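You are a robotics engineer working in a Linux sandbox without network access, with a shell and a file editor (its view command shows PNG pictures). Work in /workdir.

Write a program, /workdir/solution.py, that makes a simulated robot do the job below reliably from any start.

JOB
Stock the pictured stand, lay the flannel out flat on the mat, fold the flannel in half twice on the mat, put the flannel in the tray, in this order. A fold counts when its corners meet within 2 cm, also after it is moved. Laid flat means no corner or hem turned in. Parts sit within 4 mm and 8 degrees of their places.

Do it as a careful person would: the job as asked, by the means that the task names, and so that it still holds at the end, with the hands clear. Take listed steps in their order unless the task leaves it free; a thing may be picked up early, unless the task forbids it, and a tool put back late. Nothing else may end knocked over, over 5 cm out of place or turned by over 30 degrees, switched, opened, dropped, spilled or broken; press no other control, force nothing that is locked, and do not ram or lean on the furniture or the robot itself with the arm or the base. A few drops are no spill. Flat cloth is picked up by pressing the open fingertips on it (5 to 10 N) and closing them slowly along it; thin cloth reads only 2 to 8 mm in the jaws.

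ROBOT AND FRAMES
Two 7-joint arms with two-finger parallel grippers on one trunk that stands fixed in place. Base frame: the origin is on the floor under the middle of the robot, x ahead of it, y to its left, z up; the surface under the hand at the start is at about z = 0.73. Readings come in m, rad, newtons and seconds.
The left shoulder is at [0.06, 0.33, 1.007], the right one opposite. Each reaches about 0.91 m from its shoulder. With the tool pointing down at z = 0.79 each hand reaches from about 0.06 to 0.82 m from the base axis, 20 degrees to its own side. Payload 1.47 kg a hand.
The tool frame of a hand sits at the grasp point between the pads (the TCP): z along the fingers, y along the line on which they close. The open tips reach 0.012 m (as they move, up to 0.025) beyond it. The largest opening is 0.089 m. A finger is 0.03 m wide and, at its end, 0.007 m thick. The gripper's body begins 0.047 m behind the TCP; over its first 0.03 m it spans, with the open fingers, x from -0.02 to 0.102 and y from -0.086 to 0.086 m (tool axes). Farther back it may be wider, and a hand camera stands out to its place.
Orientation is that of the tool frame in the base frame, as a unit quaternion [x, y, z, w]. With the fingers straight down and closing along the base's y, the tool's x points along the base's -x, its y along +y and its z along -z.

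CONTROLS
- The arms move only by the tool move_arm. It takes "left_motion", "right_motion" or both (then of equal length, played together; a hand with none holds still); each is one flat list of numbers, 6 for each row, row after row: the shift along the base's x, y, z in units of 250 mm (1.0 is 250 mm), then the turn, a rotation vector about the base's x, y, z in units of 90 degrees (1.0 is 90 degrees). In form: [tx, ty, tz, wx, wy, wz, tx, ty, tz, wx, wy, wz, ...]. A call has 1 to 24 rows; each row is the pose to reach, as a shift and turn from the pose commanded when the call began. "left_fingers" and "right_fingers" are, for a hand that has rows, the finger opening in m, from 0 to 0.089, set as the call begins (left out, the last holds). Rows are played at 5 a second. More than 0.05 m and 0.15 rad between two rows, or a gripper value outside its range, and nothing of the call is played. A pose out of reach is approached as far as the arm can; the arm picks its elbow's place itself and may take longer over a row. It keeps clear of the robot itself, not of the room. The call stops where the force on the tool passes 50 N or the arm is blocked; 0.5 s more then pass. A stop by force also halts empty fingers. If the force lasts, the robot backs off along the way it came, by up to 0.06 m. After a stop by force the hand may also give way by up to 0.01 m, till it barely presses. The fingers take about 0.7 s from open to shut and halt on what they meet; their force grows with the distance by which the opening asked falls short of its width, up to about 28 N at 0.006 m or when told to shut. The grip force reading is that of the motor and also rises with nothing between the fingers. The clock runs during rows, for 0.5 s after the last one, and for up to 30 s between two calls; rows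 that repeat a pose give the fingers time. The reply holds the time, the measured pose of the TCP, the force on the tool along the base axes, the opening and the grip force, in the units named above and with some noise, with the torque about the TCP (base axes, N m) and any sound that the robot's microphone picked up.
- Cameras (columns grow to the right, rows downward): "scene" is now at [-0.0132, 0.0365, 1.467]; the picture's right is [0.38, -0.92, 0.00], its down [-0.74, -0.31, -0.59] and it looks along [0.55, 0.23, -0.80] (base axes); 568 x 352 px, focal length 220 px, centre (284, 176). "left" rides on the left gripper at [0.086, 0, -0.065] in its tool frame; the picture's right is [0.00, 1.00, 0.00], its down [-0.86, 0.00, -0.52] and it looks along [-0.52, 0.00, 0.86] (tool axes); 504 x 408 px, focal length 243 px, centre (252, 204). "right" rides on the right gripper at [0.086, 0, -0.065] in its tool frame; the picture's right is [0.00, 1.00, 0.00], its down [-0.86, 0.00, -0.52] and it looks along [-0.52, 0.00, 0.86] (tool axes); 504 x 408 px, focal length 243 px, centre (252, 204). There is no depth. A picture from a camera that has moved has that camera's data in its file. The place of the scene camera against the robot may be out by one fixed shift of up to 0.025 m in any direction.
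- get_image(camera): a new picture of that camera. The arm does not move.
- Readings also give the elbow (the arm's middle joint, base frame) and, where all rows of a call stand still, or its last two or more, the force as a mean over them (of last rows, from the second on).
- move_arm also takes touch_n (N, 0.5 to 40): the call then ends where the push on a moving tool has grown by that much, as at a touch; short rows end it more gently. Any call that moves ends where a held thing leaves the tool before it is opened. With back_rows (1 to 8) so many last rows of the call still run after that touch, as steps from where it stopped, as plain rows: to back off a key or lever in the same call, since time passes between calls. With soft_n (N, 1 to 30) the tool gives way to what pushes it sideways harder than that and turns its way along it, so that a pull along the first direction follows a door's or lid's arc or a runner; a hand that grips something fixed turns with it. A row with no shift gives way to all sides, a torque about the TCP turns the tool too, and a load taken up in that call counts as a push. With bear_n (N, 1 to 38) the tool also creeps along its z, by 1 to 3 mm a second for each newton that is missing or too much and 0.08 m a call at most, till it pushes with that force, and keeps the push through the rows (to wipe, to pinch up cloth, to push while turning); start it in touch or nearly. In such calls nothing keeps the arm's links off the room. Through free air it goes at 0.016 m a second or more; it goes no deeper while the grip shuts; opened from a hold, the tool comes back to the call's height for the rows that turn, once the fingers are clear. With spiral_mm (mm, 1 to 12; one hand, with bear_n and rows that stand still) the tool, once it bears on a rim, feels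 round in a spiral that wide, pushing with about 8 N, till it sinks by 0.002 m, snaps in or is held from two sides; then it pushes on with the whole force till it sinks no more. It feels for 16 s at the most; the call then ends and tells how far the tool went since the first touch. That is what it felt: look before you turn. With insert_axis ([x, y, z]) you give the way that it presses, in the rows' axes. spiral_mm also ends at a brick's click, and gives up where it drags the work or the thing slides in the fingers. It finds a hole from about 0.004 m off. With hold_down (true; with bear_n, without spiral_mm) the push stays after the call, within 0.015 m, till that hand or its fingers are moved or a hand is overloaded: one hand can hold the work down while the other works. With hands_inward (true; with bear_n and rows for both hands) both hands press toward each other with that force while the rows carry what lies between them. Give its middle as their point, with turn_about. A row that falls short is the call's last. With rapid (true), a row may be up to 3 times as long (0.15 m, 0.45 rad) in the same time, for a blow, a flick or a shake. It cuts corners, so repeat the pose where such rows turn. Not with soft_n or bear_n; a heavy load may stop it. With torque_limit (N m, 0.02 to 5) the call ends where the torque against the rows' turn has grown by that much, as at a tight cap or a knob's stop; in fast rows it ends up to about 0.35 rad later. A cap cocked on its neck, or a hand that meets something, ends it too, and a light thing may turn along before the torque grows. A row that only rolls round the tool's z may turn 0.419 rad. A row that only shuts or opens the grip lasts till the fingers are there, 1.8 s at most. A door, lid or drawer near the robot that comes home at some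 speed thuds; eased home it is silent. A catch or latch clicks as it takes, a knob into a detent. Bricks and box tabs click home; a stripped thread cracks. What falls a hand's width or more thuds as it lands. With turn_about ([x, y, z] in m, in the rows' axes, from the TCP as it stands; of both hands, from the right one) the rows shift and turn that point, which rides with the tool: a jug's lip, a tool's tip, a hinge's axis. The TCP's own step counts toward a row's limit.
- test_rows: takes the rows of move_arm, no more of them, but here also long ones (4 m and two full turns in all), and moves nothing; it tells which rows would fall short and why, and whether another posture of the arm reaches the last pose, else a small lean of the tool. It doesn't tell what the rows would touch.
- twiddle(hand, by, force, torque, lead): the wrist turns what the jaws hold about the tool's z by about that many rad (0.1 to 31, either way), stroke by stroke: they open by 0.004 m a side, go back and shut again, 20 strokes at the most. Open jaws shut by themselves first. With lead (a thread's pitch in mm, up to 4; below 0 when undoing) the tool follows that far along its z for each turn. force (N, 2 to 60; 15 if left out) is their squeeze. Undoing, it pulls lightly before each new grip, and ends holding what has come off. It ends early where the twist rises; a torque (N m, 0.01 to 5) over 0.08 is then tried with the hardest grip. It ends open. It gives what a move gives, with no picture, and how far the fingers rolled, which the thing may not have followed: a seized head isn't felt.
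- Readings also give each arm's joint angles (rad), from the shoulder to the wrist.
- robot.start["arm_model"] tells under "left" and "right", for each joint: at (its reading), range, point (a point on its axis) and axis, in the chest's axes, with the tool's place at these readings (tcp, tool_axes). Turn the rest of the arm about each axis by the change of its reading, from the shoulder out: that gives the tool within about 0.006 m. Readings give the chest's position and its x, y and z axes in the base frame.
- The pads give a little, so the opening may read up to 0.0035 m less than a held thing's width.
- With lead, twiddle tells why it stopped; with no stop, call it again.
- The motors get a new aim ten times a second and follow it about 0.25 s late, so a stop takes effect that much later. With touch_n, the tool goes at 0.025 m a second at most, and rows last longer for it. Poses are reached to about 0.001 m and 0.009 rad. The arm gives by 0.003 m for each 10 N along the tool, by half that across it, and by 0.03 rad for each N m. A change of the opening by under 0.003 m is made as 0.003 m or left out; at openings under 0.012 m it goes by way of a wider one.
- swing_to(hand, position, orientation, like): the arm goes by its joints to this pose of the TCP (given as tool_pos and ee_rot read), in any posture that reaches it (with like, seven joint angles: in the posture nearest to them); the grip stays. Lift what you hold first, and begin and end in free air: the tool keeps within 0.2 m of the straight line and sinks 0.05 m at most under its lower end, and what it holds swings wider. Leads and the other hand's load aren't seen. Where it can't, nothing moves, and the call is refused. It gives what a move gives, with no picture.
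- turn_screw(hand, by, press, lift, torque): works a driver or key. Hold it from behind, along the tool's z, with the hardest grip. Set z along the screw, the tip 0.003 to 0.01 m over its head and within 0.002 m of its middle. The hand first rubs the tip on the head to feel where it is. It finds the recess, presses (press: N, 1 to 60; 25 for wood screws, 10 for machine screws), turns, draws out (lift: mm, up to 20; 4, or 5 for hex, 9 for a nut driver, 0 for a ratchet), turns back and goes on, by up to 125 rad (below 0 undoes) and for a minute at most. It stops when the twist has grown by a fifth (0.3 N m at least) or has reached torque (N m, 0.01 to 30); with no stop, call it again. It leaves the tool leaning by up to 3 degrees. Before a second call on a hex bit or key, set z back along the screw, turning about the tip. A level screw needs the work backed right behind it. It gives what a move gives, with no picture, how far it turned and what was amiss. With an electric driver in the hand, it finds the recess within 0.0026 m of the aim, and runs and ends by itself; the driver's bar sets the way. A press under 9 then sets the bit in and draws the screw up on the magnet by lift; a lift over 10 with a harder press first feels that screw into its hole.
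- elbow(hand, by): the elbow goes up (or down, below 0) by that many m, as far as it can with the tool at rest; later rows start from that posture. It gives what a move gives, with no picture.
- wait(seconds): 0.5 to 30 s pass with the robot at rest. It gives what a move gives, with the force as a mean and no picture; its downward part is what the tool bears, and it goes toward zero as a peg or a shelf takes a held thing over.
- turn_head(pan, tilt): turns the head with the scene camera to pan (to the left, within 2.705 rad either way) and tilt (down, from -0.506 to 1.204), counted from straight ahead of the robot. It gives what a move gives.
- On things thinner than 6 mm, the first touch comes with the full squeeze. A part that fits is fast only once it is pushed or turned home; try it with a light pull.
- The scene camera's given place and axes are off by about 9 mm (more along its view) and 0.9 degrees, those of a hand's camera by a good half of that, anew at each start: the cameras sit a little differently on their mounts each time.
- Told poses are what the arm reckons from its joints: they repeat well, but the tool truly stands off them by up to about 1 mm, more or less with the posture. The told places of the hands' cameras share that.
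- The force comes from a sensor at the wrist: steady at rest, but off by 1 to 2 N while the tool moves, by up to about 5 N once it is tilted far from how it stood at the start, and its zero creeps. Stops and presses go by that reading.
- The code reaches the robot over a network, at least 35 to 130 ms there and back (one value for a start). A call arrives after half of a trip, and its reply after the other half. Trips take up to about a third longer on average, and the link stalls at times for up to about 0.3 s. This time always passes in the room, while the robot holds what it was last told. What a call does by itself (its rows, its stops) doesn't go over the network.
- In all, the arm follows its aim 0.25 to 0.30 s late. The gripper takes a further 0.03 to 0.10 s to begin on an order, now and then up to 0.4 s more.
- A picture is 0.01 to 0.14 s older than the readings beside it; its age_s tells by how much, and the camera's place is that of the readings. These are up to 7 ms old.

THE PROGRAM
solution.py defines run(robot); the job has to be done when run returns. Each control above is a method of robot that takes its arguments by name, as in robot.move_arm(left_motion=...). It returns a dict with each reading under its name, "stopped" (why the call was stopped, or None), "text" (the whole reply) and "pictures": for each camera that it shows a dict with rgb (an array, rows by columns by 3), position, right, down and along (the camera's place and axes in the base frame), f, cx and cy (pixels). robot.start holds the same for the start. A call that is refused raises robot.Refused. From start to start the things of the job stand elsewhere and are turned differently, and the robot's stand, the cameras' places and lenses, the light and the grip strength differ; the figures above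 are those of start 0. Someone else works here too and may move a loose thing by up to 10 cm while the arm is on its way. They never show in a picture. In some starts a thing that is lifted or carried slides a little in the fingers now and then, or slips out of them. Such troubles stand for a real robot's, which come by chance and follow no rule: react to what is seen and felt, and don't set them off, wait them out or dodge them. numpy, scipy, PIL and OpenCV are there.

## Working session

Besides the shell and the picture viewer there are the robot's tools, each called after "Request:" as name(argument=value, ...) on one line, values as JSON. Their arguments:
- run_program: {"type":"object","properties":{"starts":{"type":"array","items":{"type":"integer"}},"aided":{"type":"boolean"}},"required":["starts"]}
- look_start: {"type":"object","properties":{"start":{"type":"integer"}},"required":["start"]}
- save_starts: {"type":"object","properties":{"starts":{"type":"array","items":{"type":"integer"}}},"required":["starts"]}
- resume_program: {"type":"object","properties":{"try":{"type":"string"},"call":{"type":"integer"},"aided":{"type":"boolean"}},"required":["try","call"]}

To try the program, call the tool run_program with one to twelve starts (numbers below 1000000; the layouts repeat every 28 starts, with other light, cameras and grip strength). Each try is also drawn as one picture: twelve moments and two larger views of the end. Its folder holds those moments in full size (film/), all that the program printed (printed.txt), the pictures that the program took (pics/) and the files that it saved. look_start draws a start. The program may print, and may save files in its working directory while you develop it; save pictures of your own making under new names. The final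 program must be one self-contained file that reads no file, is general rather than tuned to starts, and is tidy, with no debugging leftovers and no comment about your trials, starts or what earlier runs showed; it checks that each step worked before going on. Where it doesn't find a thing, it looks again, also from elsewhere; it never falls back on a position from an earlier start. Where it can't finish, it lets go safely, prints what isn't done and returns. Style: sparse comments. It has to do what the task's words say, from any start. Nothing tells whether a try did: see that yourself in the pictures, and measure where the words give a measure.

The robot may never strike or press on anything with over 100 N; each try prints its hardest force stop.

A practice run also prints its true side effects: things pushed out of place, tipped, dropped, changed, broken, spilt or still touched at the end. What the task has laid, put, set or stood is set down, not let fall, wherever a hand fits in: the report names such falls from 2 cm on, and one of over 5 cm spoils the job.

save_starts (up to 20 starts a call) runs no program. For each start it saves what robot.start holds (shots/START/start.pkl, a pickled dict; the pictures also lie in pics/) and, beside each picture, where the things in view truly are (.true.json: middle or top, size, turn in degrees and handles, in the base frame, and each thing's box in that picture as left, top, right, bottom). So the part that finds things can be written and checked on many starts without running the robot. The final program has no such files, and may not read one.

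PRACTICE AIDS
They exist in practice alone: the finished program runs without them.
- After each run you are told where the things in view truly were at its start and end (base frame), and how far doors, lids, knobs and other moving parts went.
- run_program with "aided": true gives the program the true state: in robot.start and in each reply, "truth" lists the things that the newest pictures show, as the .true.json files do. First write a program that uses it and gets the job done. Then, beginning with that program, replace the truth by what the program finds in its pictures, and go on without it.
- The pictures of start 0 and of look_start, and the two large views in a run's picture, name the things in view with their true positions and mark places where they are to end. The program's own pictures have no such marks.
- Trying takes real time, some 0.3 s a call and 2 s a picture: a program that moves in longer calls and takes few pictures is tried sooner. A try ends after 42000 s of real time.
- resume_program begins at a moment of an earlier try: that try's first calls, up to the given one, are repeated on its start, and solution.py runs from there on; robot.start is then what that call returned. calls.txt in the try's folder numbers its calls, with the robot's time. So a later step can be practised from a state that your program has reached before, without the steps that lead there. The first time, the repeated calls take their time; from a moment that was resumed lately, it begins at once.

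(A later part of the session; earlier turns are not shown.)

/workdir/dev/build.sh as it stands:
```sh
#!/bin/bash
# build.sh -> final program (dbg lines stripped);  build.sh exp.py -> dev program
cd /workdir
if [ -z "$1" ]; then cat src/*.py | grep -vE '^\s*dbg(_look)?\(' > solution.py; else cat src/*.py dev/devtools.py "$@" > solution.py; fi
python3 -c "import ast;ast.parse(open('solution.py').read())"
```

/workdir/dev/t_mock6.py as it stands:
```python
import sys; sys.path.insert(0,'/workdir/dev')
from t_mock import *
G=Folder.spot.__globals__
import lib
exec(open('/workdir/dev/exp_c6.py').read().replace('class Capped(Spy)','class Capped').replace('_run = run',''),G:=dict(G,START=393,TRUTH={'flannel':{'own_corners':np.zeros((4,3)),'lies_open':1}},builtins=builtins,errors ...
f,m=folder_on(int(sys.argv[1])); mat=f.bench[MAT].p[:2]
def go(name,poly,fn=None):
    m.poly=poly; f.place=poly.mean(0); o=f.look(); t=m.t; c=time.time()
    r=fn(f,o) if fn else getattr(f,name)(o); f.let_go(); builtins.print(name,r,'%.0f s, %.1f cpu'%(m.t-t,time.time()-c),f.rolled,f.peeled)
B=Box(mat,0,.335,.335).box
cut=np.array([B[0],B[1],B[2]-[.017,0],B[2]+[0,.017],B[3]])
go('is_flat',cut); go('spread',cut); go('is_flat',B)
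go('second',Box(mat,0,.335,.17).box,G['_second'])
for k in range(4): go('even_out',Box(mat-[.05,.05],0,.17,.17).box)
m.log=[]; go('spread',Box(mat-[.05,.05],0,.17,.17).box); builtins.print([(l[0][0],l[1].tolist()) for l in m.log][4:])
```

```bash
cd /workdir && cat dev/exp_c6.py
```

```text
_run = run
CAP = {'t': 1180}
class Capped(Spy):
    def __getattr__(s, name):
        if s.last['t'] > CAP['t']: raise Trouble('time cap')
        return Spy.__getattr__(s, name)
_survey = Bench.survey
def _told(bench):
    _survey(bench)
    print(errors(bench), '\nwall', bench.wall - bench[MAT].p[1], bench.rig.mount)
Bench.survey = _told
Stocker.run = Stocker.steady_stand

def true_state():
    t = TRUTH.get('flannel'); c = np.array(t['own_corners'])
    worst = 1000 * max(norm(a - b) for a in c for b in c)
    pairs = sorted(1000 * norm(c[i] - c[j]) for i in range(4) for j in range(i))[:2]
    return t, c, worst, pairs
LINE = []
def dbg(*a):
    print(*a)
    if a[0] == 'pinch': LINE.append('g' + ','.join('%.1f' % (1000 * g) for g in a[3]))
    elif str(a[0]).startswith('choose'): LINE.append(a[0][7:10])
    elif str(a[0]).startswith('curl'): LINE.append(a[0].replace(' ', '') + a[1].replace(' ', '') + 'b%d' % a[2].max())
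    elif a[0] in ('stroke', 'peel', 'variant'): LINE.append(a[0][:3] + (a[1] if a[0] == 'variant' else ''))
    elif a[0] == 'STEP':
        t, c, worst, pairs = true_state()
        builtins.print(a[1][:4] + a[1][-4:], ' '.join(LINE), 'o%.2f' % t['lies_open'], 'A%.0f' % worst if worst < 90 else 'P%.0f,%.0f' % tuple(pairs) if pairs[1] < 60 else '',
                       'z' + ','.join('%d' % round(1000 * (z - .73)) for z in c[:, 2]), '>%d' % a[3], a[4], flush=True)
        LINE.clear()

COUNT = [START // 28 + START % 28]
WIDE = PACKET._replace(gap=0.054, drift=0.021)
_take_both = Folder.take_both
def _variant(self, pair, outline):
    if pair['right'].bite.top != PACKET.top: return _take_both(self, pair, outline)
    COUNT[0] += 1
    name = 'ABEC'[COUNT[0] % 4]; dbg('variant', name)
    right = pair['right']
    if name == 'E':
        pair['right'] = right._replace(offset=right.offset + right.inward * right.bite.drift, bite=LAYERS._replace(depth=0.04))
        self.bench.park("left")
        return (self.hover(pair["right"]) and self.hover(pair["left"]) and self.take_together([pair["left"]]) and self.take_layers(pair["left"], pair["right"]))
    pair['right'] = right._replace(mark=right.mark + right.inward * {'A': 0, 'B': -0.009, 'C': 0.009}[name])
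    return _take_both(self, pair, outline)
Folder.take_both = _variant
Folder.take_packet = lambda self, outline, spot: self.take_up(outline, outline.crease_ends(), [WIDE] * 2, spot)
def _second(self, outline):
    spot = self.spot(PI, SIDE / 2, SIDE / 2, 0.11)
    if not self.take_up(outline, outline.midline(3), (CREASE, LAYERS), spot): return False
    if START % 2:
        dbg_look(self, 'first_high')
        stops = self.moving(self.holding, spot)
        self.carry({hand: stops[hand][1:3] for hand in HANDS}, spot.way, 0.02, rest=2); self.carry({hand: stops[hand][3:] for hand in HANDS}, spot.way, 0.024, rest=1)
        dbg_look(self, 'first_down'); LINE.append('1st%.0f' % true_state()[2])
        self.carry({hand: [stops[hand][-1]._replace(place=stops[hand][-1].place - .05 * spot.way, height=stops[hand][0].height), stops[hand][1]] for hand in HANDS}, spot.way, 0.022, rest=1)
    return self.lay_down(spot)
def _frun(self):
    def untouched_sheet(outline): return not self.touched and outline.unevenness() < 0.016
    def untouched_strip(outline): return not self.touched and outline.is_folded(SIDE / 2, SIDE, self.leeway + 0.004)
    def strip(o): print('verdict strip', self.is_strip(o)); return true_state()[3][1] <= 26 and true_state()[2] > 300 and o.is_folded(SIDE / 2, SIDE, 0.01)
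    def packet(o): print('verdict packet', self.is_packet(o), self.is_loose_packet(o)); return true_state()[2] < 45
    steps = [Step(self.spread, self.is_flat, None, 0.42, HEM.top, "flat"),
             Step(self.first_fold, strip, untouched_sheet, 0.35, CREASE.top, "fold once"),
             Step(lambda o: _second(self, o), packet, untouched_strip, 0.28, PACKET.top, "fold gain")] + [Step(self.even_out, packet, packet, 0.28, PACKET.top, "even")] * 5
    self.bench.lowest = TABLE + 0.13
    Clearer(self.bench).run()
    done, stalls, outline = 0, 0, self.look()
    for count in range(99):
        step, self.touched, self.leeway = steps[done], False, 0.0003 * max(0, min(count, 12) - 8)
        finished = step.do(outline)
        self.let_go()
        outline = self.look(step.height, step.top)
        if finished and step.worked(outline): done, stalls = done + 1, 0
        elif done and stalls < 3 and step.repeatable(outline): stalls += 1
        else: done = 0
        dbg("STEP", step.name, "->", done, "t=%.0f" % self.rig.now["t"])
        done %= len(steps)
Folder.run = _frun
def run(robot):
    spy = Capped(robot)
    _run(spy)
    builtins.print('end t=%.0f' % spy.last['t'])
```

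```bash
cd /workdir && cat src/50_cloth.py | sed -n 1,330p
```

```text
# ---------------------------------------------------------------- handling the flannel

# depth: how far in from a hem or crease the cloth is held. overlap: how far in from its side. gap, gathered: the openings
# between which the pressed fingers gather a ridge. drift: how far the hand moves inward meanwhile, so that the outer finger
# sweeps an edge up. tilt: sets both fingertips down. press: the push. rise: how far the hand lifts off before it shuts.
# top: the cloth's height.
Bite = namedtuple("Bite", "depth overlap gap gathered drift tilt press rise top")
HEM = Bite(0.034, 0.012, 0.044, 0.012, 0.016, 0.02, 6, 0, 0.002)
SHEET = Bite(0.018, 0.012, 0.048, 0.022, 0, 0, 6, 0.006, 0.002)
CREASE = Bite(0.018, 0.01, 0.052, 0.026, 0, 0, 8, 0.0075, 0.004)
LAYERS = Bite(0.045, 0.017, 0.05, 0.01, 0, 0, 0, 0, 0.004)
PACKET = Bite(0.036, 0.012, 0.048, 0.012, 0.018, 0.04, 7, 0, 0.007)
STOWED = PACKET._replace(gap=0.042, drift=0.015)
LEANS = sorted(grid(np.linspace(-0.7, 0.7, 15), np.linspace(-0.4, 0.4, 9)), key=lambda lean: lean ** 2 @ [1, 3])
Stop = namedtuple("Stop", "place height yaw")
Spot = namedtuple("Spot", "middle way run_up")
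Step = namedtuple("Step", "do worked repeatable height top name")


class Pinch(namedtuple("Pinch", "hand mark offset inset yaw inward bite cost")):
    """A pinch beside a mark, which is a point of the flannel's outline."""

    @staticmethod
    def across(hand, mark, along, inward, bite, flip, inset=0.0):
        offset = inward * (bite.depth - bite.gap / 2) * (bite.drift > 0) + along * (bite.overlap + inset)
        yaw = wrap(angle_of(along) + flip, azimuth(hand, mark + offset) - PI)
        return Pinch(hand, mark, offset, inset, yaw, inward, bite, 1.0 * (flip != 0) + 20 * inset)

    @property
    def held(self):
        return self.mark + self.offset + self.inward * self.bite.drift

    def with_bite(self, **changes):
        return self._replace(bite=self.bite._replace(**changes))

    def pose(self, z):
        return Pose.by_point(vec(self.mark + self.offset, z), self.yaw, self.inward * self.bite.tilt)


def abreast(middle, facing, span):
    """The places of the two hands side by side."""
    return {hand: middle + side * span / 2 * left_of(heading(facing)) for hand, side in zip(HANDS, (1, -1))}


def trailing(length, run_up, floor=0.0):
    """How far short of their last place, and how high, the hands pass as they lay down cloth that hangs by length.
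    The lower hem touches down at a glancing angle, so that it is dragged out straight and not turned under."""
    return [(length + run_up, length + 0.04), (length + run_up, length + 0.006), (length - 0.025, length - 0.019),
            (0.03, floor + 0.035), (0.012, floor + 0.016), (0, floor + 0.008)]


class Hands:
    """Pinches, carries and lets go of cloth."""

    def __init__(self, bench):
        self.bench, self.rig = bench, bench.rig
        self.holding, self.missed, self.touched = {}, [], False

    # ---- planning

    def lack(self, hand, pose, gap):
        """By how much reach and room fall short at a pose, in m."""
        elbow_room = norm((pose.point([0, 0, -0.25]) - SHOULDER[hand])[:2]) - 0.225
        slacks = [reach_slack(hand, pose) - 0.012, elbow_room, 0.08 * (wrist_slack(hand, pose) - 0.28),
                  3 * self.bench.hand_room(pose, gap, 0, floor=TABLE - 0.005)]
        return -sum(min(0, slack) for slack in slacks)

    def strain(self, pinch):
        """How awkward a pinch is: more so over the board's edge or where one has missed, impossible over the tray's rim."""
        pose, partner = pinch.pose(self.bench.support(pinch.held) + 0.005), other_hand(pinch.hand)
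        swept = pose.point(grid((-0.017, 0, 0.017), np.linspace(-1, 1, 9) * (pinch.bite.gap / 2 + 0.009), [tip_reach(0)]))
        tray, board, lack = self.bench[TRAY].inset(swept), self.bench[BOARD].inset(swept), self.lack(pinch.hand, pose, pinch.bite.gap)
        if lack > 0.008 or tray.min() < 0.004 and tray.max() > 0 or partner in self.holding and apart(pose, self.rig.aim[partner]) < 0.008:
            return np.inf
        misses = sum(norm(pinch.held - other.held) < 0.03 and abs(wrap(pinch.yaw - other.yaw, 0, PI)) < 0.3 for other in self.missed)
        return pinch.cost + 0.6 * misses + 100 * lack + 2 * (board.min() < 0 < board.max())

    def posture(self, hand, stop, way):
        """The most upright pose for a stop, leaning along the way rather than aside, with its cost."""
        best = (np.inf, None)
        for ahead, aside in LEANS:
            cost = ahead ** 2 + 3 * aside ** 2
            if cost > best[0]:
                break
            height = TABLE + stop.height + 0.017 * (abs(ahead) + abs(aside))
            pose = Pose.by_point(vec(stop.place, height), stop.yaw, ahead * way + aside * left_of(way))
            best = min(best, (cost + 200 * self.lack(hand, pose, 0.028), pose), key=lambda option: option[0])
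        crossed = max(0, -stop.place[1] * np.sign(SHOULDER[hand][1]) - 0.3)
        return best[0] + 8 * crossed, best[1]

    def routes(self, stops, way):
        """The hands' poses for their stops, and how awkward they are at the worst."""
        postures = {hand: [self.posture(hand, stop, way) for stop in stops[hand]] for hand in stops}
        routes = {hand: [pose for _, pose in postures[hand]] for hand in stops}
        crowding = max(max(0, 0.012 - apart(a, b)) for a, b in zip(*routes.values())) if len(routes) > 1 else 0
        return routes, sum(max(cost for cost, _ in postures[hand]) for hand in stops) + 1000 * crowding

    def best_pair(self, options, stops_of, way, limit):
        """The easiest pair of pinches, of each hand's options, with which the stops can be reached; with its cost."""
        rated = [[(self.strain(pinch), pinch) for pinch in options[hand]] for hand in HANDS]
        best = (limit, None)
        for (first, left), (second, right) in sorted(itertools.product(*rated), key=lambda pair: pair[0][0] + pair[1][0])[:12]:
            if first + second >= best[0]:
                break
            pair = {"left": left, "right": right}
            best = min(best, (first + second + self.routes(stops_of(pair), way)[1], pair), key=lambda option: option[0])
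        return best

    # ---- handling

    def holds(self):
        """Whether each hand that had cloth still has it."""
        kept = {hand: pinch for hand, pinch in self.holding.items() if self.rig.gap(hand) > 0.001}
        whole, self.holding = len(kept) == len(self.holding), kept
        return whole

    def tips(self, hand):
        return self.rig.pose(hand).point([0, 0, tip_reach(0)])

    def hover(self, pinch):
        arrived = self.bench.travel(pinch.hand, pinch.pose(self.bench.support(pinch.held) + 0.06), fingers=pinch.bite.gap)
        if arrived:
            self.rig.raise_elbow(pinch.hand)
        else:
            self.missed.append(pinch)
        return arrived

    def press(self, pinches):
        """Sets the open fingertips on the cloth. Returns whether they bear on it."""
        rig, force, self.touched = self.rig, max(pinch.bite.press for pinch in pinches), True
        rig.move({pinch.hand: [pinch.pose(self.bench.support(pinch.held) + pinch.bite.top + 0.003)] for pinch in pinches}, step=0.012, rest=1)
        return self.bear([pinch.hand for pinch in pinches], force)

    def bear(self, hands, force):
        return any(self.rig.stay(hands, 7, bear_n=force) and all(self.rig.force(hand)[2] > 0.4 * force for hand in hands) for _ in range(3))

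    def tilt_down(self, pinch):
        """Tilts a hand that presses on a heap of cloth till its outer finger touches the ground beside it."""
        rig, hand, gap = self.rig, pinch.hand, pinch.bite.gap
        for _ in range(2):
            ends = rig.pose(hand).point(grid([0], (-gap / 2 - 0.003, gap / 2 + 0.003), [tip_reach(gap)]))
            aloft = ends[:, 2].min() - self.bench.support(pinch.held)
            dbg("  aloft", hand, round(aloft * 1000, 1))
            if aloft > 0.001:
                pinch = pinch.with_bite(tilt=pinch.bite.tilt + min(0.15, (aloft + 0.0005) / (gap + 0.006)))
                rig.go(hand, pinch.pose(self.tips(hand)[2]), rest=1)
                self.bear([hand], pinch.bite.press)
            else:
                break

    def close(self, pinches, bearing):
        """Closes the pressed fingers step by step and lifts a little. Returns whether each hand has caught cloth."""
        rig, bite, hands = self.rig, pinches[0].bite, [pinch.hand for pinch in pinches]
        steps = max(1, round((bite.gap - bite.gathered) / 0.008))
        for opening in np.linspace(bite.gap, bite.gathered, steps + 1)[1:]:
            if bearing:
                rig.move({pinch.hand: [rig.aim[pinch.hand].moved(vec(pinch.inward * bite.drift / steps, 0))] for pinch in pinches},
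                         fingers=opening, bear_n=bite.press)
                bearing = not rig.now["stopped"]
        if bearing:
            if bite.rise:
                rig.move({hand: [rig.aim[hand].moved(bite.rise * UP)] for hand in hands}, rest=1)
            rig.stay(hands, 1, fingers=0)
            dbg("  shut", [rig.gap(hand) for hand in hands])
            dbg_look(self, "shut", hands)
        rig.move({pinch.hand: [Pose.by_point(self.tips(pinch.hand) + 0.02 * UP, pinch.yaw)] for pinch in pinches}, step=0.008, rest=1)
        dbg("pinch", bearing, hands, [rig.gap(hand) for hand in hands])
        self.holding.update((pinch.hand, pinch) for pinch in pinches if bearing and 0.0015 <= rig.gap(pinch.hand) < 0.016)
        empty = [pinch for pinch in pinches if pinch.hand not in self.holding]
        self.missed += empty
        if empty:
            rig.stay([pinch.hand for pinch in empty], 3, fingers=bite.gap)
        return not empty

    def take_tip(self, pinch):
        """Goes over a tip of the flannel, follows it if it has shifted and pinches it. Returns whether the hand holds it."""
        for _ in range(4):
            if self.strain(pinch) == np.inf or not self.hover(pinch):
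                break
            into = unit(pinch.held - pinch.mark)
            near = Outline(self.rig.look(pinch.hand), pinch.mark, 0.24, self.bench.support(pinch.held) - TABLE + pinch.bite.top)
            tip = near.tip_near(pinch.mark, into)
            dbg("near", pinch.hand, None if tip is None else (tip - pinch.mark) * 1000, corner_truth(pinch.mark if tip is None else tip))
            if tip is not None and self.strain(pinch._replace(mark=tip)) < np.inf:
                pinch = pinch._replace(mark=tip)
            if near.covers(pinch.mark + pinch.offset):
                bearing = self.press([pinch])
                if bearing and pinch.bite.drift and not near.covers(pinch.mark + pinch.offset - pinch.inward * pinch.bite.gap / 2):
                    self.tilt_down(pinch)
                if self.close([pinch], bearing):
                    return True
                pinch = pinch._replace(offset=pinch.offset + 0.007 * into)
            elif near.found:
                pinch = pinch._replace(mark=near.outermost(pinch.mark, -into))
            else:
                break
        self.missed.append(pinch)
        return False

    def take_together(self, pinches):
        """Pinches with the hovering hands at once. Returns whether each has a full ridge of cloth; one that jams the jaws loses its inner layers."""
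        return self.close(pinches, self.press(pinches)) and all(0.0018 < self.rig.gap(pinch.hand) < 0.0095 for pinch in pinches)

    def take_layers(self, crease, hems):
        """Pinches two layers at their open hems. Lifting their crease raises a ridge in both; nearly shut fingers run down it to the hems."""
        rig, hand, along = self.rig, hems.hand, unit(hems.held - crease.held)

        def astride(distance, height, lean):
            return Pose.by_point(vec(crease.held + distance * along, TABLE + height), hems.yaw, -lean * along)

        def raised(lean):
            return Pose.by_point(vec(crease.held, TABLE + 0.058), crease.yaw, lean * along)

        rig.go(hand, astride(0.08, 0.085, 0.5), fingers=hems.bite.gap)
        rig.go(crease.hand, raised(0.15), step=0.008, rest=1)
        dbg_look(self, "lift", [hand])
        rig.go(hand, astride(0.056, 0.055, 0.5), astride(0.048, 0.032, 0.5), step=0.01, rest=1)
        rig.stay(hand, 3, fingers=hems.bite.gathered)
        rig.move({hand: [astride(norm(hems.held - crease.held) - 0.011, 0.01, 0.26)], crease.hand: [raised(0)]}, step=0.008, rest=2)
        rig.stay(hand, 1, fingers=0)
        dbg_look(self, "shut", [hand])
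        dbg("pinch", True, [hand], [rig.gap(hand)])
        self.holding[hand] = hems
        return self.holds() and 0.0032 < rig.gap(hand) < 0.009

    def take_both(self, pair, outline):
        """Pinches with both hands, if the flannel still lies as outlined. Returns whether both hold it."""
        self.bench.park("left")
        if not (self.hover(pair["right"]) and self.hover(pair["left"]) and outline.unmoved([self.rig.look(hand) for hand in HANDS])):
            return False
        if pair["right"].bite is LAYERS:
            return self.take_together([pair["left"]]) and self.take_layers(pair["left"], pair["right"])
        return self.take_together(list(pair.values()))

    def carry(self, stops, way, step, rest=0, **options):
        """Takes the held cloth through stops. Returns whether all went well."""
        done = self.rig.move(self.routes(stops, way)[0], step=step, rest=rest, **options)
        if not done and self.rig.bumped():
            self.bench.bumps += 1
        return self.holds() and (done or "touch_n" in options)

    def near_tray(self, places):
        return self.bench[TRAY].inset(np.array(places)).max() > -0.07

    def drag(self, hand, stop, way):
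        """Draws held cloth along the table, or well above the tray's rim where that is near."""
        start = stop._replace(place=self.tips(hand)[:2], yaw=self.rig.aim[hand].yaw)
        stops = [end._replace(height=0.06) for end in (start, stop)] if self.near_tray([start.place, stop.place]) else [stop]
        return self.carry({hand: stops}, way, 0.018, rest=1)

    def release(self, way, sweep=0.0):
        """Opens the hands and lifts them; with a sweep, the rear fingers first stroke the pinched hem flat."""
        rig, hands = self.rig, sorted(self.holding)
        ends = {hand: Stop(self.tips(hand)[:2], self.tips(hand)[2] - TABLE, rig.aim[hand].yaw) for hand in hands}
        middle = np.mean([end.place for end in ends.values()], 0)
        rig.stay(hands, 2, fingers=0.028)
        self.holding = {}
        strokes = [([(0.005, 0), (0.5 * sweep, -0.004), (sweep, -0.004)], 0.006)] if sweep else []
        for path, step in strokes + [([(sweep + 0.004, 0.012), (sweep + 0.012, 0.05)], 0.014)]:
            self.carry({hand: [Stop(end.place + way * ahead + 0.16 * min(ahead, sweep) * unit(end.place - middle), end.height + up, end.yaw)
                               for ahead, up in path] for hand, end in ends.items()}, way, step, rest=1)

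    def let_go(self):
        """Sets down whatever cloth the hands still hold; what hangs from them is trailed over the mat toward the robot."""
        self.holds()
        for hand in set(HANDS) - set(self.holding):
            if self.holding:
                self.rig.go(hand, self.rig.aim[hand].moved(0.03 * UP), fingers=0.03)
                self.bench.park(hand)
        if self.holding:
            pinches, mat, tips = dict(self.holding), self.bench[MAT].p, {hand: self.tips(hand) for hand in self.holding}
            middle = np.mean(list(tips.values()), 0)
            way, up = -unit(sum(pinch.inward for pinch in pinches.values())), middle[2] - TABLE
            end, path = vec(max(middle[0], mat[0] - 0.2), middle[1]), []
            if up > 0.08:
                way, end = vec(-1, 0), vec(mat[0] - 0.13, np.clip(middle[1], mat[1] - 0.05, mat[1] + 0.03))
                path.append((min(up, 0.3) - 0.02, up))
            places = {hand: tip[:2] + end - middle[:2] for hand, tip in tips.items()}
            cramped = self.near_tray(list(places.values()))
            path.append((0, 0.028 if cramped else self.bench.support(end) - TABLE + 0.012))
            self.carry({hand: [Stop(place - short * way, height, self.rig.aim[hand].yaw) for short, height in path]
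                        for hand, place in places.items()}, way, 0.025, rest=1)
            self.holding = pinches
            self.release(way, 0.03 * (not cramped and all(pinch.bite.top < PACKET.top for pinch in pinches.values())))


class Folder(Hands):
    """Spreads the flannel, folds it twice and lays it in the tray."""
    HANDY = vec(0.38, 0.16)
    MOST_STEPS = 28

    def __init__(self, bench):
        super().__init__(bench)
        self.place, self.laid_edge = bench[MAT].p[:2], []
        self.repeats, self.doubts, self.leeway = 0, 0, 0.0
        self.rolled, self.smoothed, self.peeled = [], False, False

    def look(self, height=0.42, top=HEM.top):
        """The outline from above; where it is cut off or missing, the hand looks again from elsewhere."""
        bench, place, found = self.bench, self.place, []
        hand = "left" if place[1] > 0.03 else "right"
        bench.park(other_hand(hand))
        bench.unwind(hand)
        for attempt, shift in enumerate([(0, 0), (0, 0), (0.05, -0.15), (-0.1, 0.15), (0.1, 0.1), (-0.1, -0.1)]):
            view = bench.view_of(hand, place, height + 0.02 * min(attempt, 3), -PI / 2, 0.12)
            outline = Outline(view, place, 0.9, bench.support(place) - TABLE + top)
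            found += [outline] * bool(outline.found)
            if outline.whole and (norm(outline.middle - place) < 0.07 or attempt > 0):
                break
            place, height = outline.middle if outline.found else bench[MAT].p[:2] + shift, 0.42
            if outline.found and not outline.whole:
                place = place + 0.025 * (attempt + 1) * unit(outline.points[~outline.seen].mean(0) - place)
        if not found:
            raise Trouble("the flannel was not found")
        outline = found[-1] if found[-1].whole else max(found, key=lambda outline: outline.area)
        self.place = outline.middle
        dbg("outline %.3f uneven %.1f" % (outline.area / SIDE ** 2, 1000 * outline.unevenness()), outline.size, cloth_truth(), "fill %.3f" % (outline.area / outline.size.prod()), outline.whole)
        return outline

    def in_tray(self, outline):
        return self.bench[TRAY].inset(outline.middle)[0] > 0

    def spot(self, toward, length, width, run_up):
        """A handy place on the mat for a rectangle that is laid along a heading, clear of other things and with room for the run-up."""
        bench, options = self.bench, []
        rim = np.array([vec(place * [length, width] / 2, 0.008) for place in grid(*[np.linspace(-1, 1, 11)] * 2) if np.abs(place).max() > 0.99])
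        touchdown = grid([-length / 2 - run_up], np.linspace(-width, width, 11) / 2, [0])
        leeway = MAT.size[:2] / 2 - turned(toward).apply(rim).max(0)[:2]
        for x, y, turn in grid(np.linspace(-leeway[0], leeway[0], 17), np.linspace(-leeway[1], leeway[1], 23), (-0.1, -0.05, 0, 0.05, 0.1)):
```

```bash
cd /workdir && cat src/50_cloth.py | sed -n 330,640p; cat src/90_main.py
```

```text
        for x, y, turn in grid(np.linspace(-leeway[0], leeway[0], 17), np.linspace(-leeway[1], leeway[1], 23), (-0.1, -0.05, 0, 0.05, 0.1)):
            middle = bench[MAT].p + [x, y, 0]
            points, line = (turned(toward + turn).apply(part) + middle for part in (rim, touchdown))
            rooms = vec(bench[MAT].inset(points).min() + 0.006, -bench[TRAY].inset(points).max() - 0.02, 0.003 - bench[BOARD].inset(points).max(),
                        bench[STAND].distance(points).min(), bench[LEAFLET].distance(points).min() - 0.04)
            short = max(0, bench[TRAY].inset(line).max() + 0.005, bench[LEAFLET].inset(line).max() + 0.005)
            far_right = points[np.argmax(points @ [1, -1, 0])]
            stretch = rises(norm((far_right - SHOULDER["right"])[:2]), 0.685, 0.703) * (length == SIDE)
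            handiness = 2 * np.abs(middle[:2] - self.HANDY).sum() + 0.5 * (abs(turn) + stretch) + 10 * max(0, middle[1] - 0.3)
            options.append((np.exp(-rooms / 0.012).sum() + handiness + 6 * short, Spot(middle[:2], heading(toward + turn), max(0.03, run_up - short))))
        return min(options, key=lambda option: option[0])[1]

    # ---- laying it out flat

    @staticmethod
    def pinches(hand, tip, side):
        """Ways of pinching a tip: a flat one across the hem that leaves it on that side, a rolled one across its point."""
        rolled = 1 - rises(tip.angle, 0.9, 1.3)
        for (twist, inset), flip in itertools.product(((0, 0), (0.4, 0), (-0.4, 0), (0.8, 0), (1.2, 0), (0, 0.009), (0, 0.022)), (0, PI)):
            along = heading(angle_of(tip.ways[side]) + side * (rolled * tip.angle / 2 + twist))
            flat = Pinch.across(hand, tip.p, along, side * left_of(along), HEM, flip, inset)
            share = max(rolled, rises(twist, 0.2, 0.8))
            offset = (1 - share) * flat.offset + share * 0.022 * unit(tip.ways[1] + tip.ways[-1])
            cost = 0.1 * (flip != 0) + 1.2 * abs(twist) + 45 * inset
            yield flat._replace(offset=offset, cost=cost).with_bite(drift=HEM.drift * (share < 0.5))

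    @staticmethod
    def laying(pair, spot, span):
        """The stops that trail the hanging flannel onto the mat, from its far side toward the robot."""
        facing, length = angle_of(-spot.way), SIDE - HEM.depth
        turn = wrap(facing + PI / 2 - angle_of(pair["left"].mark - pair["right"].mark))
        path = [(length - 0.07, length + 0.04)] + trailing(length, spot.run_up)
        middle = spot.middle + left_of(spot.way) * (pair["left"].inset - pair["right"].inset) / 2
        return {hand: [Stop(abreast(middle - (short + SIDE / 2 - length) * spot.way, facing, span)[hand], up,
                            wrap(facing + PI / 2, pinch.yaw + turn, PI)) for short, up in path] for hand, pinch in pair.items()}

    def lifting(self, pair, spot, span):
        """The stops that lift the held hem from where the hands are and turn it across the spot."""
        tips, stops = {hand: self.tips(hand)[:2] for hand in HANDS}, {hand: [] for hand in HANDS}
        across, middle = tips["left"] - tips["right"], (tips["left"] + tips["right"]) / 2
        top = {hand: laying[0] for hand, laying in self.laying(pair, spot, span).items()}
        goal, turn = (top["left"].place + top["right"].place) / 2, wrap(angle_of(spot.way) - PI / 2 - angle_of(across))
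        for share, rise in ((0, 0.2), (0.15, 0.45), (0.4, 0.7), (0.7, 0.9), (1, 1)):
            places = abreast(middle + share * (goal - middle), angle_of(-spot.way) - (1 - share) * turn, span + (1 - rise) * (norm(across) - span))
            for hand in HANDS:
                stops[hand].append(Stop(places[hand], top[hand].height * rise, pair[hand].yaw + share * (top[hand].yaw - pair[hand].yaw)))
        return stops

    def choose(self, outline, spot):
        """The best pinches at the two ends of a hem, in the order in which to make them; None if no hem can be taken."""
        def stops_of(pair):
            return {hand: stops[2::4] for hand, stops in self.laying(pair, spot, SIDE - 2 * HEM.overlap).items()}

        def joins(ends, *tips):
            return all(any(norm(tip.p - end) < 0.045 for end in ends) for tip in tips)

        # Taking the edge just laid again only helps a flannel that is nearly open; an open one gains by being turned over.
        again = np.interp(outline.area / SIDE ** 2, (0.84, 0.88, 0.94, 0.97), (3, -1, -1, 2.5)) + 1.5 * self.repeats
        loose = outline.open_side()
        hems = sorted(((cost + again * joins(self.laid_edge, a, b) - 3 * joins(loose, a, b), a, b) for cost, a, b in outline.hems()),
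                      key=lambda hem: hem[0])
        best = (hems[0][0] + 4 if hems else 0, None, False)
        for (cost, a, b), (first, second) in itertools.product(hems, (HANDS, HANDS[::-1])):
            turn = abs(wrap(angle_of(spot.way) - PI / 2 - angle_of(a.p - b.p if first == "left" else b.p - a.p)))
            cost += 0.3 * turn
            if cost < best[0] and turn < 1.9:
                options = {first: list(self.pinches(first, a, 1)), second: list(self.pinches(second, b, -1))}
                strain, pair = self.best_pair(options, stops_of, -spot.way, best[0] - cost)
                if pair:
                    best = (cost + strain, [pair[first], pair[second]][::1 if a.angle < b.angle else -1], joins(self.laid_edge, a, b))
        dbg("choose %.2f" % best[0], best[1] and [(p.hand, p.mark, round(p.yaw, 2), p.bite.drift > 0, corner_truth(p.mark)) for p in best[1]])
        self.repeats = (self.repeats + 1) * best[2]
        return best[1]

    def take_hem(self, first, second):
        """Pinches one tip, draws it aside if the other hand needs the room, and pinches the other."""
        self.bench.park(second.hand)
        if not self.take_tip(first):
            return False
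        away = unit(first.mark - second.mark)
        for shift in np.arange(0, 0.13, 0.02):
            stop = Stop(self.holding[first.hand].held + away * shift, 0.02 + 0.012 * (shift > 0), first.yaw)
            pose = self.posture(first.hand, stop, away)[1]
            if min(apart(pose, second.pose(TABLE + up)) for up in (0, 0.06)) > 0.025:
                break
        if shift > 0 and not self.drag(first.hand, stop, away):
            return False
        return self.take_tip(second) and len(self.holding) == 2

    def lay(self, pair, spot):
        """Lifts the held hem, draws it taut and lays the flannel on the spot."""
        way, widest = -spot.way, SIDE + 0.008 - sum(HEM.overlap + pinch.inset for pinch in pair.values())
        span = min(norm(self.tips("left") - self.tips("right")), widest - 0.015)
        while span < 0.25 and self.routes(self.lifting(pair, spot, span), way)[1] > 2:
            span += 0.02
        if not self.carry(self.lifting(pair, spot, span), way, 0.035, rest=2):
            return
        if not self.carry({hand: stops[:1] for hand, stops in self.laying(pair, spot, widest).items()}, way, 0.003, touch_n=4):
            return
        dbg("stretched", span, norm(self.tips("left") - self.tips("right")), self.rig.gap("left"), self.rig.gap("right"))
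        laying = self.laying(pair, spot, norm(self.tips("left") - self.tips("right")) - 0.005)
        if not self.carry({hand: stops[:3] for hand, stops in laying.items()}, way, 0.025, rest=3):
            return
        dbg_look(self, "hang")
        if self.carry({hand: stops[3:] for hand, stops in laying.items()}, way, 0.026, rest=2):
            self.place, self.laid_edge, self.missed = spot.middle, [self.tips(hand)[:2] + 0.02 * spot.way for hand in HANDS], []
            self.release(spot.way, HEM.depth + 0.026)

    def draw(self, outline):
        """Draws a tip of the flannel out, and toward the place where both hands reach well."""
        shift, mat, options = (self.HANDY + self.bench[MAT].p[:2]) / 2 - outline.middle, self.bench[MAT].p[:2], []
        for tip, hand, side in itertools.product(outline.tips, HANDS, (1, -1)):
            outward = unit(tip.p - outline.middle)
            goal = np.clip(tip.p + shift + 0.05 * outward, mat - 0.17, mat + 0.17)
            for pinch in self.pinches(hand, tip, side):
                stop = Stop(goal, 0.03, wrap(pinch.yaw, azimuth(hand, goal) - PI))
                if abs(stop.yaw - pinch.yaw) < 1:
                    options.append((self.strain(pinch) + tip.angle - 15 * outward @ (goal - tip.p), pinch, stop))
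        options = [(cost + self.posture(pinch.hand, stop, pinch.inward)[0], pinch, stop)
                   for cost, pinch, stop in sorted(options, key=lambda option: option[0])[:12] if cost < np.inf]
        if not options:
            raise Trouble("the flannel lies where no hand can pinch it")
        _, pinch, stop = min(options, key=lambda option: option[0])
        dbg("draw", pinch.hand, pinch.mark, stop.place, corner_truth(pinch.mark))
        self.bench.park(other_hand(pinch.hand))
        if self.take_tip(pinch) and self.drag(pinch.hand, stop, pinch.inward):
            self.place = (outline.middle + stop.place) / 2

    def smooth(self, corner, way):
        """Strokes a corner outward with the shut fingertips, just clear of the cloth, so that it unrolls."""
        options, floor = [], self.bench.support(corner - 0.02 * way) - TABLE
        for hand, flip in itertools.product(HANDS, (-PI / 2, PI / 2)):
            yaw = wrap(angle_of(way) + flip, azimuth(hand, corner) - PI)
            route, cost = self.routes({hand: [Stop(corner + way * ahead, floor + up, yaw)
                                              for ahead, up in ((-0.06, 0.04), (-0.055, 0.005), (-0.035, 0.003), (0.002, 0.003), (0.006, 0.04))]}, way)
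            options.append((cost + 0.05 * abs(yaw + PI / 2) + 0.5 * norm(corner - SHOULDER[hand][:2]), hand, route[hand]))
        cost, hand, route = min(options, key=lambda option: option[0])
        dbg("stroke", hand, round(cost, 2), corner_truth(corner))
        self.bench.park(other_hand(hand))
        if cost < 4 and self.bench.travel(hand, route[0], fingers=0):
            self.rig.go(hand, route[1], step=0.012, rest=1)
            self.rig.go(hand, *route[2:], step=0.008, rest=1)

    def peel(self, outline, spot):
        """Lifts only the top of a packet, near its open far side, so that it falls open. Returns whether the hands took it."""
        along = unit(outline.box[2] - outline.box[3])
        options = {hand: [Pinch.across(hand, mark - 0.04 * left_of(along), side * along, -left_of(along), SHEET, flip) for flip in (0, PI)]
                   for hand, mark, side in zip(HANDS, outline.box[:1:-1], (1, -1))}
        pair = self.best_pair(options, lambda pair: self.laying(pair, spot, SIDE / 2), -spot.way, 8)[1]
        dbg("peel", pair and [(p.mark, round(p.yaw, 2)) for p in pair.values()])
        if pair and self.take_both(pair, outline):
            self.lay(pair, spot)
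        return self.touched

    def spread(self, outline):
        """One step toward a flat flannel: rolled corners are smoothed, a hem is taken and laid afresh or, if none can be, a tip is drawn out."""
        rolled, self.rolled, self.smoothed = self.rolled, [], bool(self.rolled)
        for corner in rolled:
            self.smooth(corner, unit(corner - outline.middle))
        if rolled:
            return True
        if self.in_tray(outline) and self.is_loose_packet(outline) and (self.even_out(outline) or self.touched):
            return False
        spot = self.spot(PI, SIDE, SIDE, 0.08)
        dbg("spot", spot.middle - self.bench[MAT].p[:2], spot)
        self.peeled = self.laid_edge and not self.peeled and outline.is_folded(SIDE / 2, SIDE / 2, 0.035) and self.peel(outline, spot)
        if self.peeled:
            return True
        pinches = self.choose(outline, spot)
        if pinches is None:
            self.draw(outline)
        elif self.take_hem(*pinches):
            self.lay({pinch.hand: pinch for pinch in pinches}, spot)
        return True

    def is_flat(self, outline):
        """Whether it lies open and square on the mat, with the corner that will end up on top not curled up. Notes corners to smooth."""
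        uneven, blunt = outline.unevenness(), outline.bluntness()
        if uneven > 0.022 or self.bench[MAT].inset(outline.corners).min() < -0.012:
            return False
        curl = outline.curl(outline.corners[2], self.bench.view_of("left", outline.corners[2], 0.13, -1.0, 1.0))
        dbg("curl %.1f shear %.1f" % (1000 * curl, 1000 * outline.shear()), corner_truth(outline.corners[2]), (1000 * blunt).round())
        if not self.smoothed:
            self.rolled = list(outline.frame[(blunt > 0.0065) | (curl > vec(1, 1, 0.0085, 1))])
        if self.rolled or max(uneven - 0.011, blunt.max() - 0.0095) > self.leeway:
            return False
        self.doubts = 0 if max(curl, 0.8 * outline.shear()) < 0.0065 + 0.002 * self.doubts else self.doubts + 1
        return self.doubts == 0

    # ---- folding and stowing

    def moving(self, pair, spot):
        """The stops that lift the flannel by a crease till it hangs, and trail it down on a spot."""
        left, right = (pair[hand].held for hand in HANDS)
        turn, span, stops = wrap(angle_of(spot.way) + PI / 2 - angle_of(left - right), 0, PI), 0.99 * norm(left - right), {}
        aside = left_of(spot.way) * (sum(pinch.offset for pinch in pair.values()) @ turned(-turn).apply(vec(left_of(spot.way), 0))[:2]) / 2
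        floor = self.bench.support(spot.middle) - TABLE + pair["left"].bite.top / 2
        for hand, pinch in pair.items():
            length = SIDE / 2 - pinch.bite.depth + pinch.bite.drift
            end = spot.middle + spot.way * (length - SIDE / 4) + aside
            path = [((left + right) / 2, length + 0.04, 0)] + [(end - spot.way * short, up, turn) for short, up in trailing(length, spot.run_up, floor)]
            stops[hand] = [Stop(abreast(place, angle_of(left - right) - PI / 2 + twist, span)[hand], up, pinch.yaw + twist) for place, up, twist in path]
        return stops

    def take_up(self, outline, marks, bites, spot):
        """Lifts the flannel by the line between two marks and brings it to where it starts to trail. Returns whether it did."""
        along = unit(marks[1] - marks[0])
        options = {hand: [Pinch.across(hand, mark, side * along, left_of(along), bite, flip, inset)
                          for flip, inset in grid((0, PI), (0, 0.017, 0.034, 0.05) if bite is SHEET else [0])]
                   for hand, mark, bite, side in zip(HANDS, marks, bites, (1, -1))}
        cost, pair = self.best_pair(options, lambda pair: self.moving(pair, spot), spot.way, 12)
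        dbg("plan", round(cost, 2), spot, pair and [(p.mark, round(p.yaw, 2)) for p in pair.values()])
        if not (pair and self.take_both(pair, outline)):
            return False
        self.place = spot.middle
        return self.carry({hand: stops[:2] for hand, stops in self.moving(pair, spot).items()}, spot.way, 0.022, rest=1)

    def take_packet(self, outline, spot):
        return self.take_up(outline, outline.crease_ends(), [STOWED if self.in_tray(outline) else PACKET] * 2, spot)

    def lay_down(self, spot):
        """Trails the hanging flannel onto a spot. Returns whether both hands brought it there."""
        dbg_look(self, "high")
        stops = self.moving(self.holding, spot)
        if not (self.carry({hand: stops[hand][1:3] for hand in HANDS}, spot.way, 0.02, rest=2)
                and self.carry({hand: stops[hand][3:] for hand in HANDS}, spot.way, 0.024, rest=1)):
            return False
        dbg_look(self, "down")
        self.place, self.laid_edge = spot.middle, [self.tips(hand)[:2] + 0.02 * spot.way for hand in HANDS]
        self.release(spot.way)
        return True

    def first_fold(self, outline):
        """Lifts the flannel by its middle so that its halves hang together, and lays it down as a strip with the crease on the left."""
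        spot = self.spot(PI / 2, SIDE / 2, SIDE, 0.11)
        return self.take_up(outline, outline.midline(2), (SHEET, SHEET), spot) and self.lay_down(spot)

    def second_fold(self, outline):
        """Folds the strip in the same way, to a packet with the new crease toward the robot."""
        spot = self.spot(PI, SIDE / 2, SIDE / 2, 0.11)
        return self.take_up(outline, outline.midline(3), (CREASE, LAYERS), spot) and self.lay_down(spot)

    def even_out(self, outline):
        """Hangs the packet from its crease and lays it down again, which draws the slack out of its layers."""
        spot = self.spot(PI, SIDE / 2, SIDE / 2, 0.11)
        return self.take_packet(outline, spot) and self.lay_down(spot)

    def stow(self, outline):
        """Carries the packet by its crease and draws it into the tray over the far rim."""
        def spot_in(tray):
            return Spot(tray.p[:2], -heading(tray_heading(tray)), 0.08)

        tray = Clearer(self.bench).find_tray()
        if not self.take_packet(outline, spot_in(tray)):
            return False
        seen = find_level(TRAY, [self.rig.look(hand) for hand in HANDS], tray.p, np.arange(0, PI / 2, 0.04))
        dbg("tray from above", seen.score, against_truth(seen))
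        if seen.score > 0.3 and 0.008 < norm(seen.p - tray.p) < 0.13:
            tray = self.bench.note(seen)
        return self.lay_down(spot_in(tray))

    def is_strip(self, outline):
        return outline.is_folded(SIDE / 2, SIDE, self.leeway)

    def is_packet(self, outline):
        return outline.is_folded(SIDE / 2, SIDE / 2, self.leeway)

    @staticmethod
    def is_loose_packet(outline):
        return outline.is_folded(SIDE / 2, SIDE / 2, 0.022)

    def is_stowed(self, outline):
        tray = fit(self.bench[TRAY], [outline.view], (8, 6, 4, 3, 2), LEVEL)
        dbg("tray at last", tray.score, against_truth(tray), tray.inset(outline.points).min())
        inside = tray.score > 0.3 and tray.inset(outline.points).min() > 0.003
        return inside and outline.is_folded(SIDE / 2, SIDE / 2, self.leeway + 0.001)

    def run(self):
        """Does one step at a time and looks. A step that fails is repeated if it can be; else the flannel is laid out afresh."""
        def untouched_sheet(outline):
            return not self.touched and outline.unevenness() < 0.016

        def untouched_strip(outline):
            return not self.touched and outline.is_folded(SIDE / 2, SIDE, self.leeway + 0.004)

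        steps = [Step(self.spread, self.is_flat, None, 0.42, HEM.top, "lay the flannel out flat"),
                 Step(self.first_fold, self.is_strip, untouched_sheet, 0.35, CREASE.top, "fold the flannel once"),
                 Step(self.second_fold, self.is_loose_packet, untouched_strip, 0.28, PACKET.top, "fold the flannel again"),
                 Step(self.even_out, self.is_packet, self.is_loose_packet, 0.28, PACKET.top, "bring the flannel's corners together"),
                 Step(self.stow, self.is_stowed, self.is_loose_packet, 0.3, PACKET.top, "put the flannel in the tray")]
        self.bench.lowest = TABLE + 0.13
        Clearer(self.bench).run()
        done, stalls, outline = 0, 0, self.look()
        for count in range(self.MOST_STEPS):
            step, self.touched, self.leeway = steps[done], False, 0.0003 * max(0, count - 8)
            finished = step.do(outline)
            self.let_go()
            outline = self.look(step.height, step.top)
            if finished and step.worked(outline):
                done, stalls = done + 1, 0
            elif done and stalls < 2 and step.repeatable(outline):
                stalls += 1
            else:
                done = 0
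            dbg("STEP", step.name, "->", done, "t=%.0f" % self.rig.now["t"])
            if done == len(steps):
                return
        raise Trouble("it could not " + steps[done].name)

# ---------------------------------------------------------------- the job

def run(robot):
    bench = Bench(Rig(robot))
    try:
        bench.survey()
    except Exception as trouble:
        print(f"Neither the stand nor the flannel is done: {trouble}.")
        return
    for worker, undone in ((Stocker(bench), "The stand is not fully stocked"), (Folder(bench), "The flannel is not folded and in the tray")):
        try:
            worker.run()
        except Exception as trouble:
            print(f"{undone}: {trouble}.")
            dbg(__import__("traceback").format_exc()[-900:])
            bench.bumps = 0
            with contextlib.suppress(Trouble, robot.Refused):
                worker.let_go()
    with contextlib.suppress(Trouble, robot.Refused):
        for hand in HANDS:
            bench.park(hand)
```

```bash
cd /workdir && dev/build.sh dev/exp_c6.py && python3 dev/t_mock6.py 5 2>&1 | tail -5 && cp -r src dev/src_v9
```

```text
even_out True 46 s, 0.5 cpu [] False
variant C
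even_out True 36 s, 0.6 cpu [] False
spread True 48 s, 0.7 cpu [] True
[('r', [0.44, 0.063, 0.838]), ('r', [0.445, 0.073, 0.79]), ('l', [0.445, 0.218, 0.79]), ('l', [0.445, 0.218, 0.735]), ('r', [0.445, 0.073, 0.735]), ('l', [0.445, 0.218, 0.735]), ('r', [0.445, 0.073, 0.735]), ('l', [0.445, 0.218, 0.735]), ('r', [0.445, 0.073, 0.735]), ('l', [0.445, 0.218, 0.735]), ('r', [0.445, 0.073, 0.735]), ('l', [0.445, 0.218, 0.735]), ('r', [0.445, 0.073, 0.735]), ('l', [0.445, 0.218, 0.741]), ('r', [0.445, 0.073, 0.741]), ('l', [0.445, 0.218, 0.741]), ('r', [0.445, 0.073, 0.741]), ('l', [0.445, 0.218, 0.761]), ('r', [0.445, 0.073, 0.761]), ('l', [0.538, 0.268, 1.071]), ('r', [0.538, 0.122, 1.076]), ('l', [0.538, 0.34, 1.071]), ('r', [0.538, 0.05, 1.072]), ('l', [0.538, 0.355, 1.071]), ('r', [0.538, 0.036, 1.071]), ('l', [0.688, 0.352, 1.039]), ('r', [0.688, 0.038, 1.044]), ('l', [0.307, 0.352, 0.738]), ('r', [0.307, 0.038, 0.738]), ('l', [0.307, 0.352, 0.738]), ('r', [0.307, 0.038, 0.738]), ('l', [0.247, 0.362, 0.737]), ('r', [0.247, 0.028, 0.734]), ('l', [0.235, 0.362, 0.791]), ('r', [0.235, 0.028, 0.788])]
```

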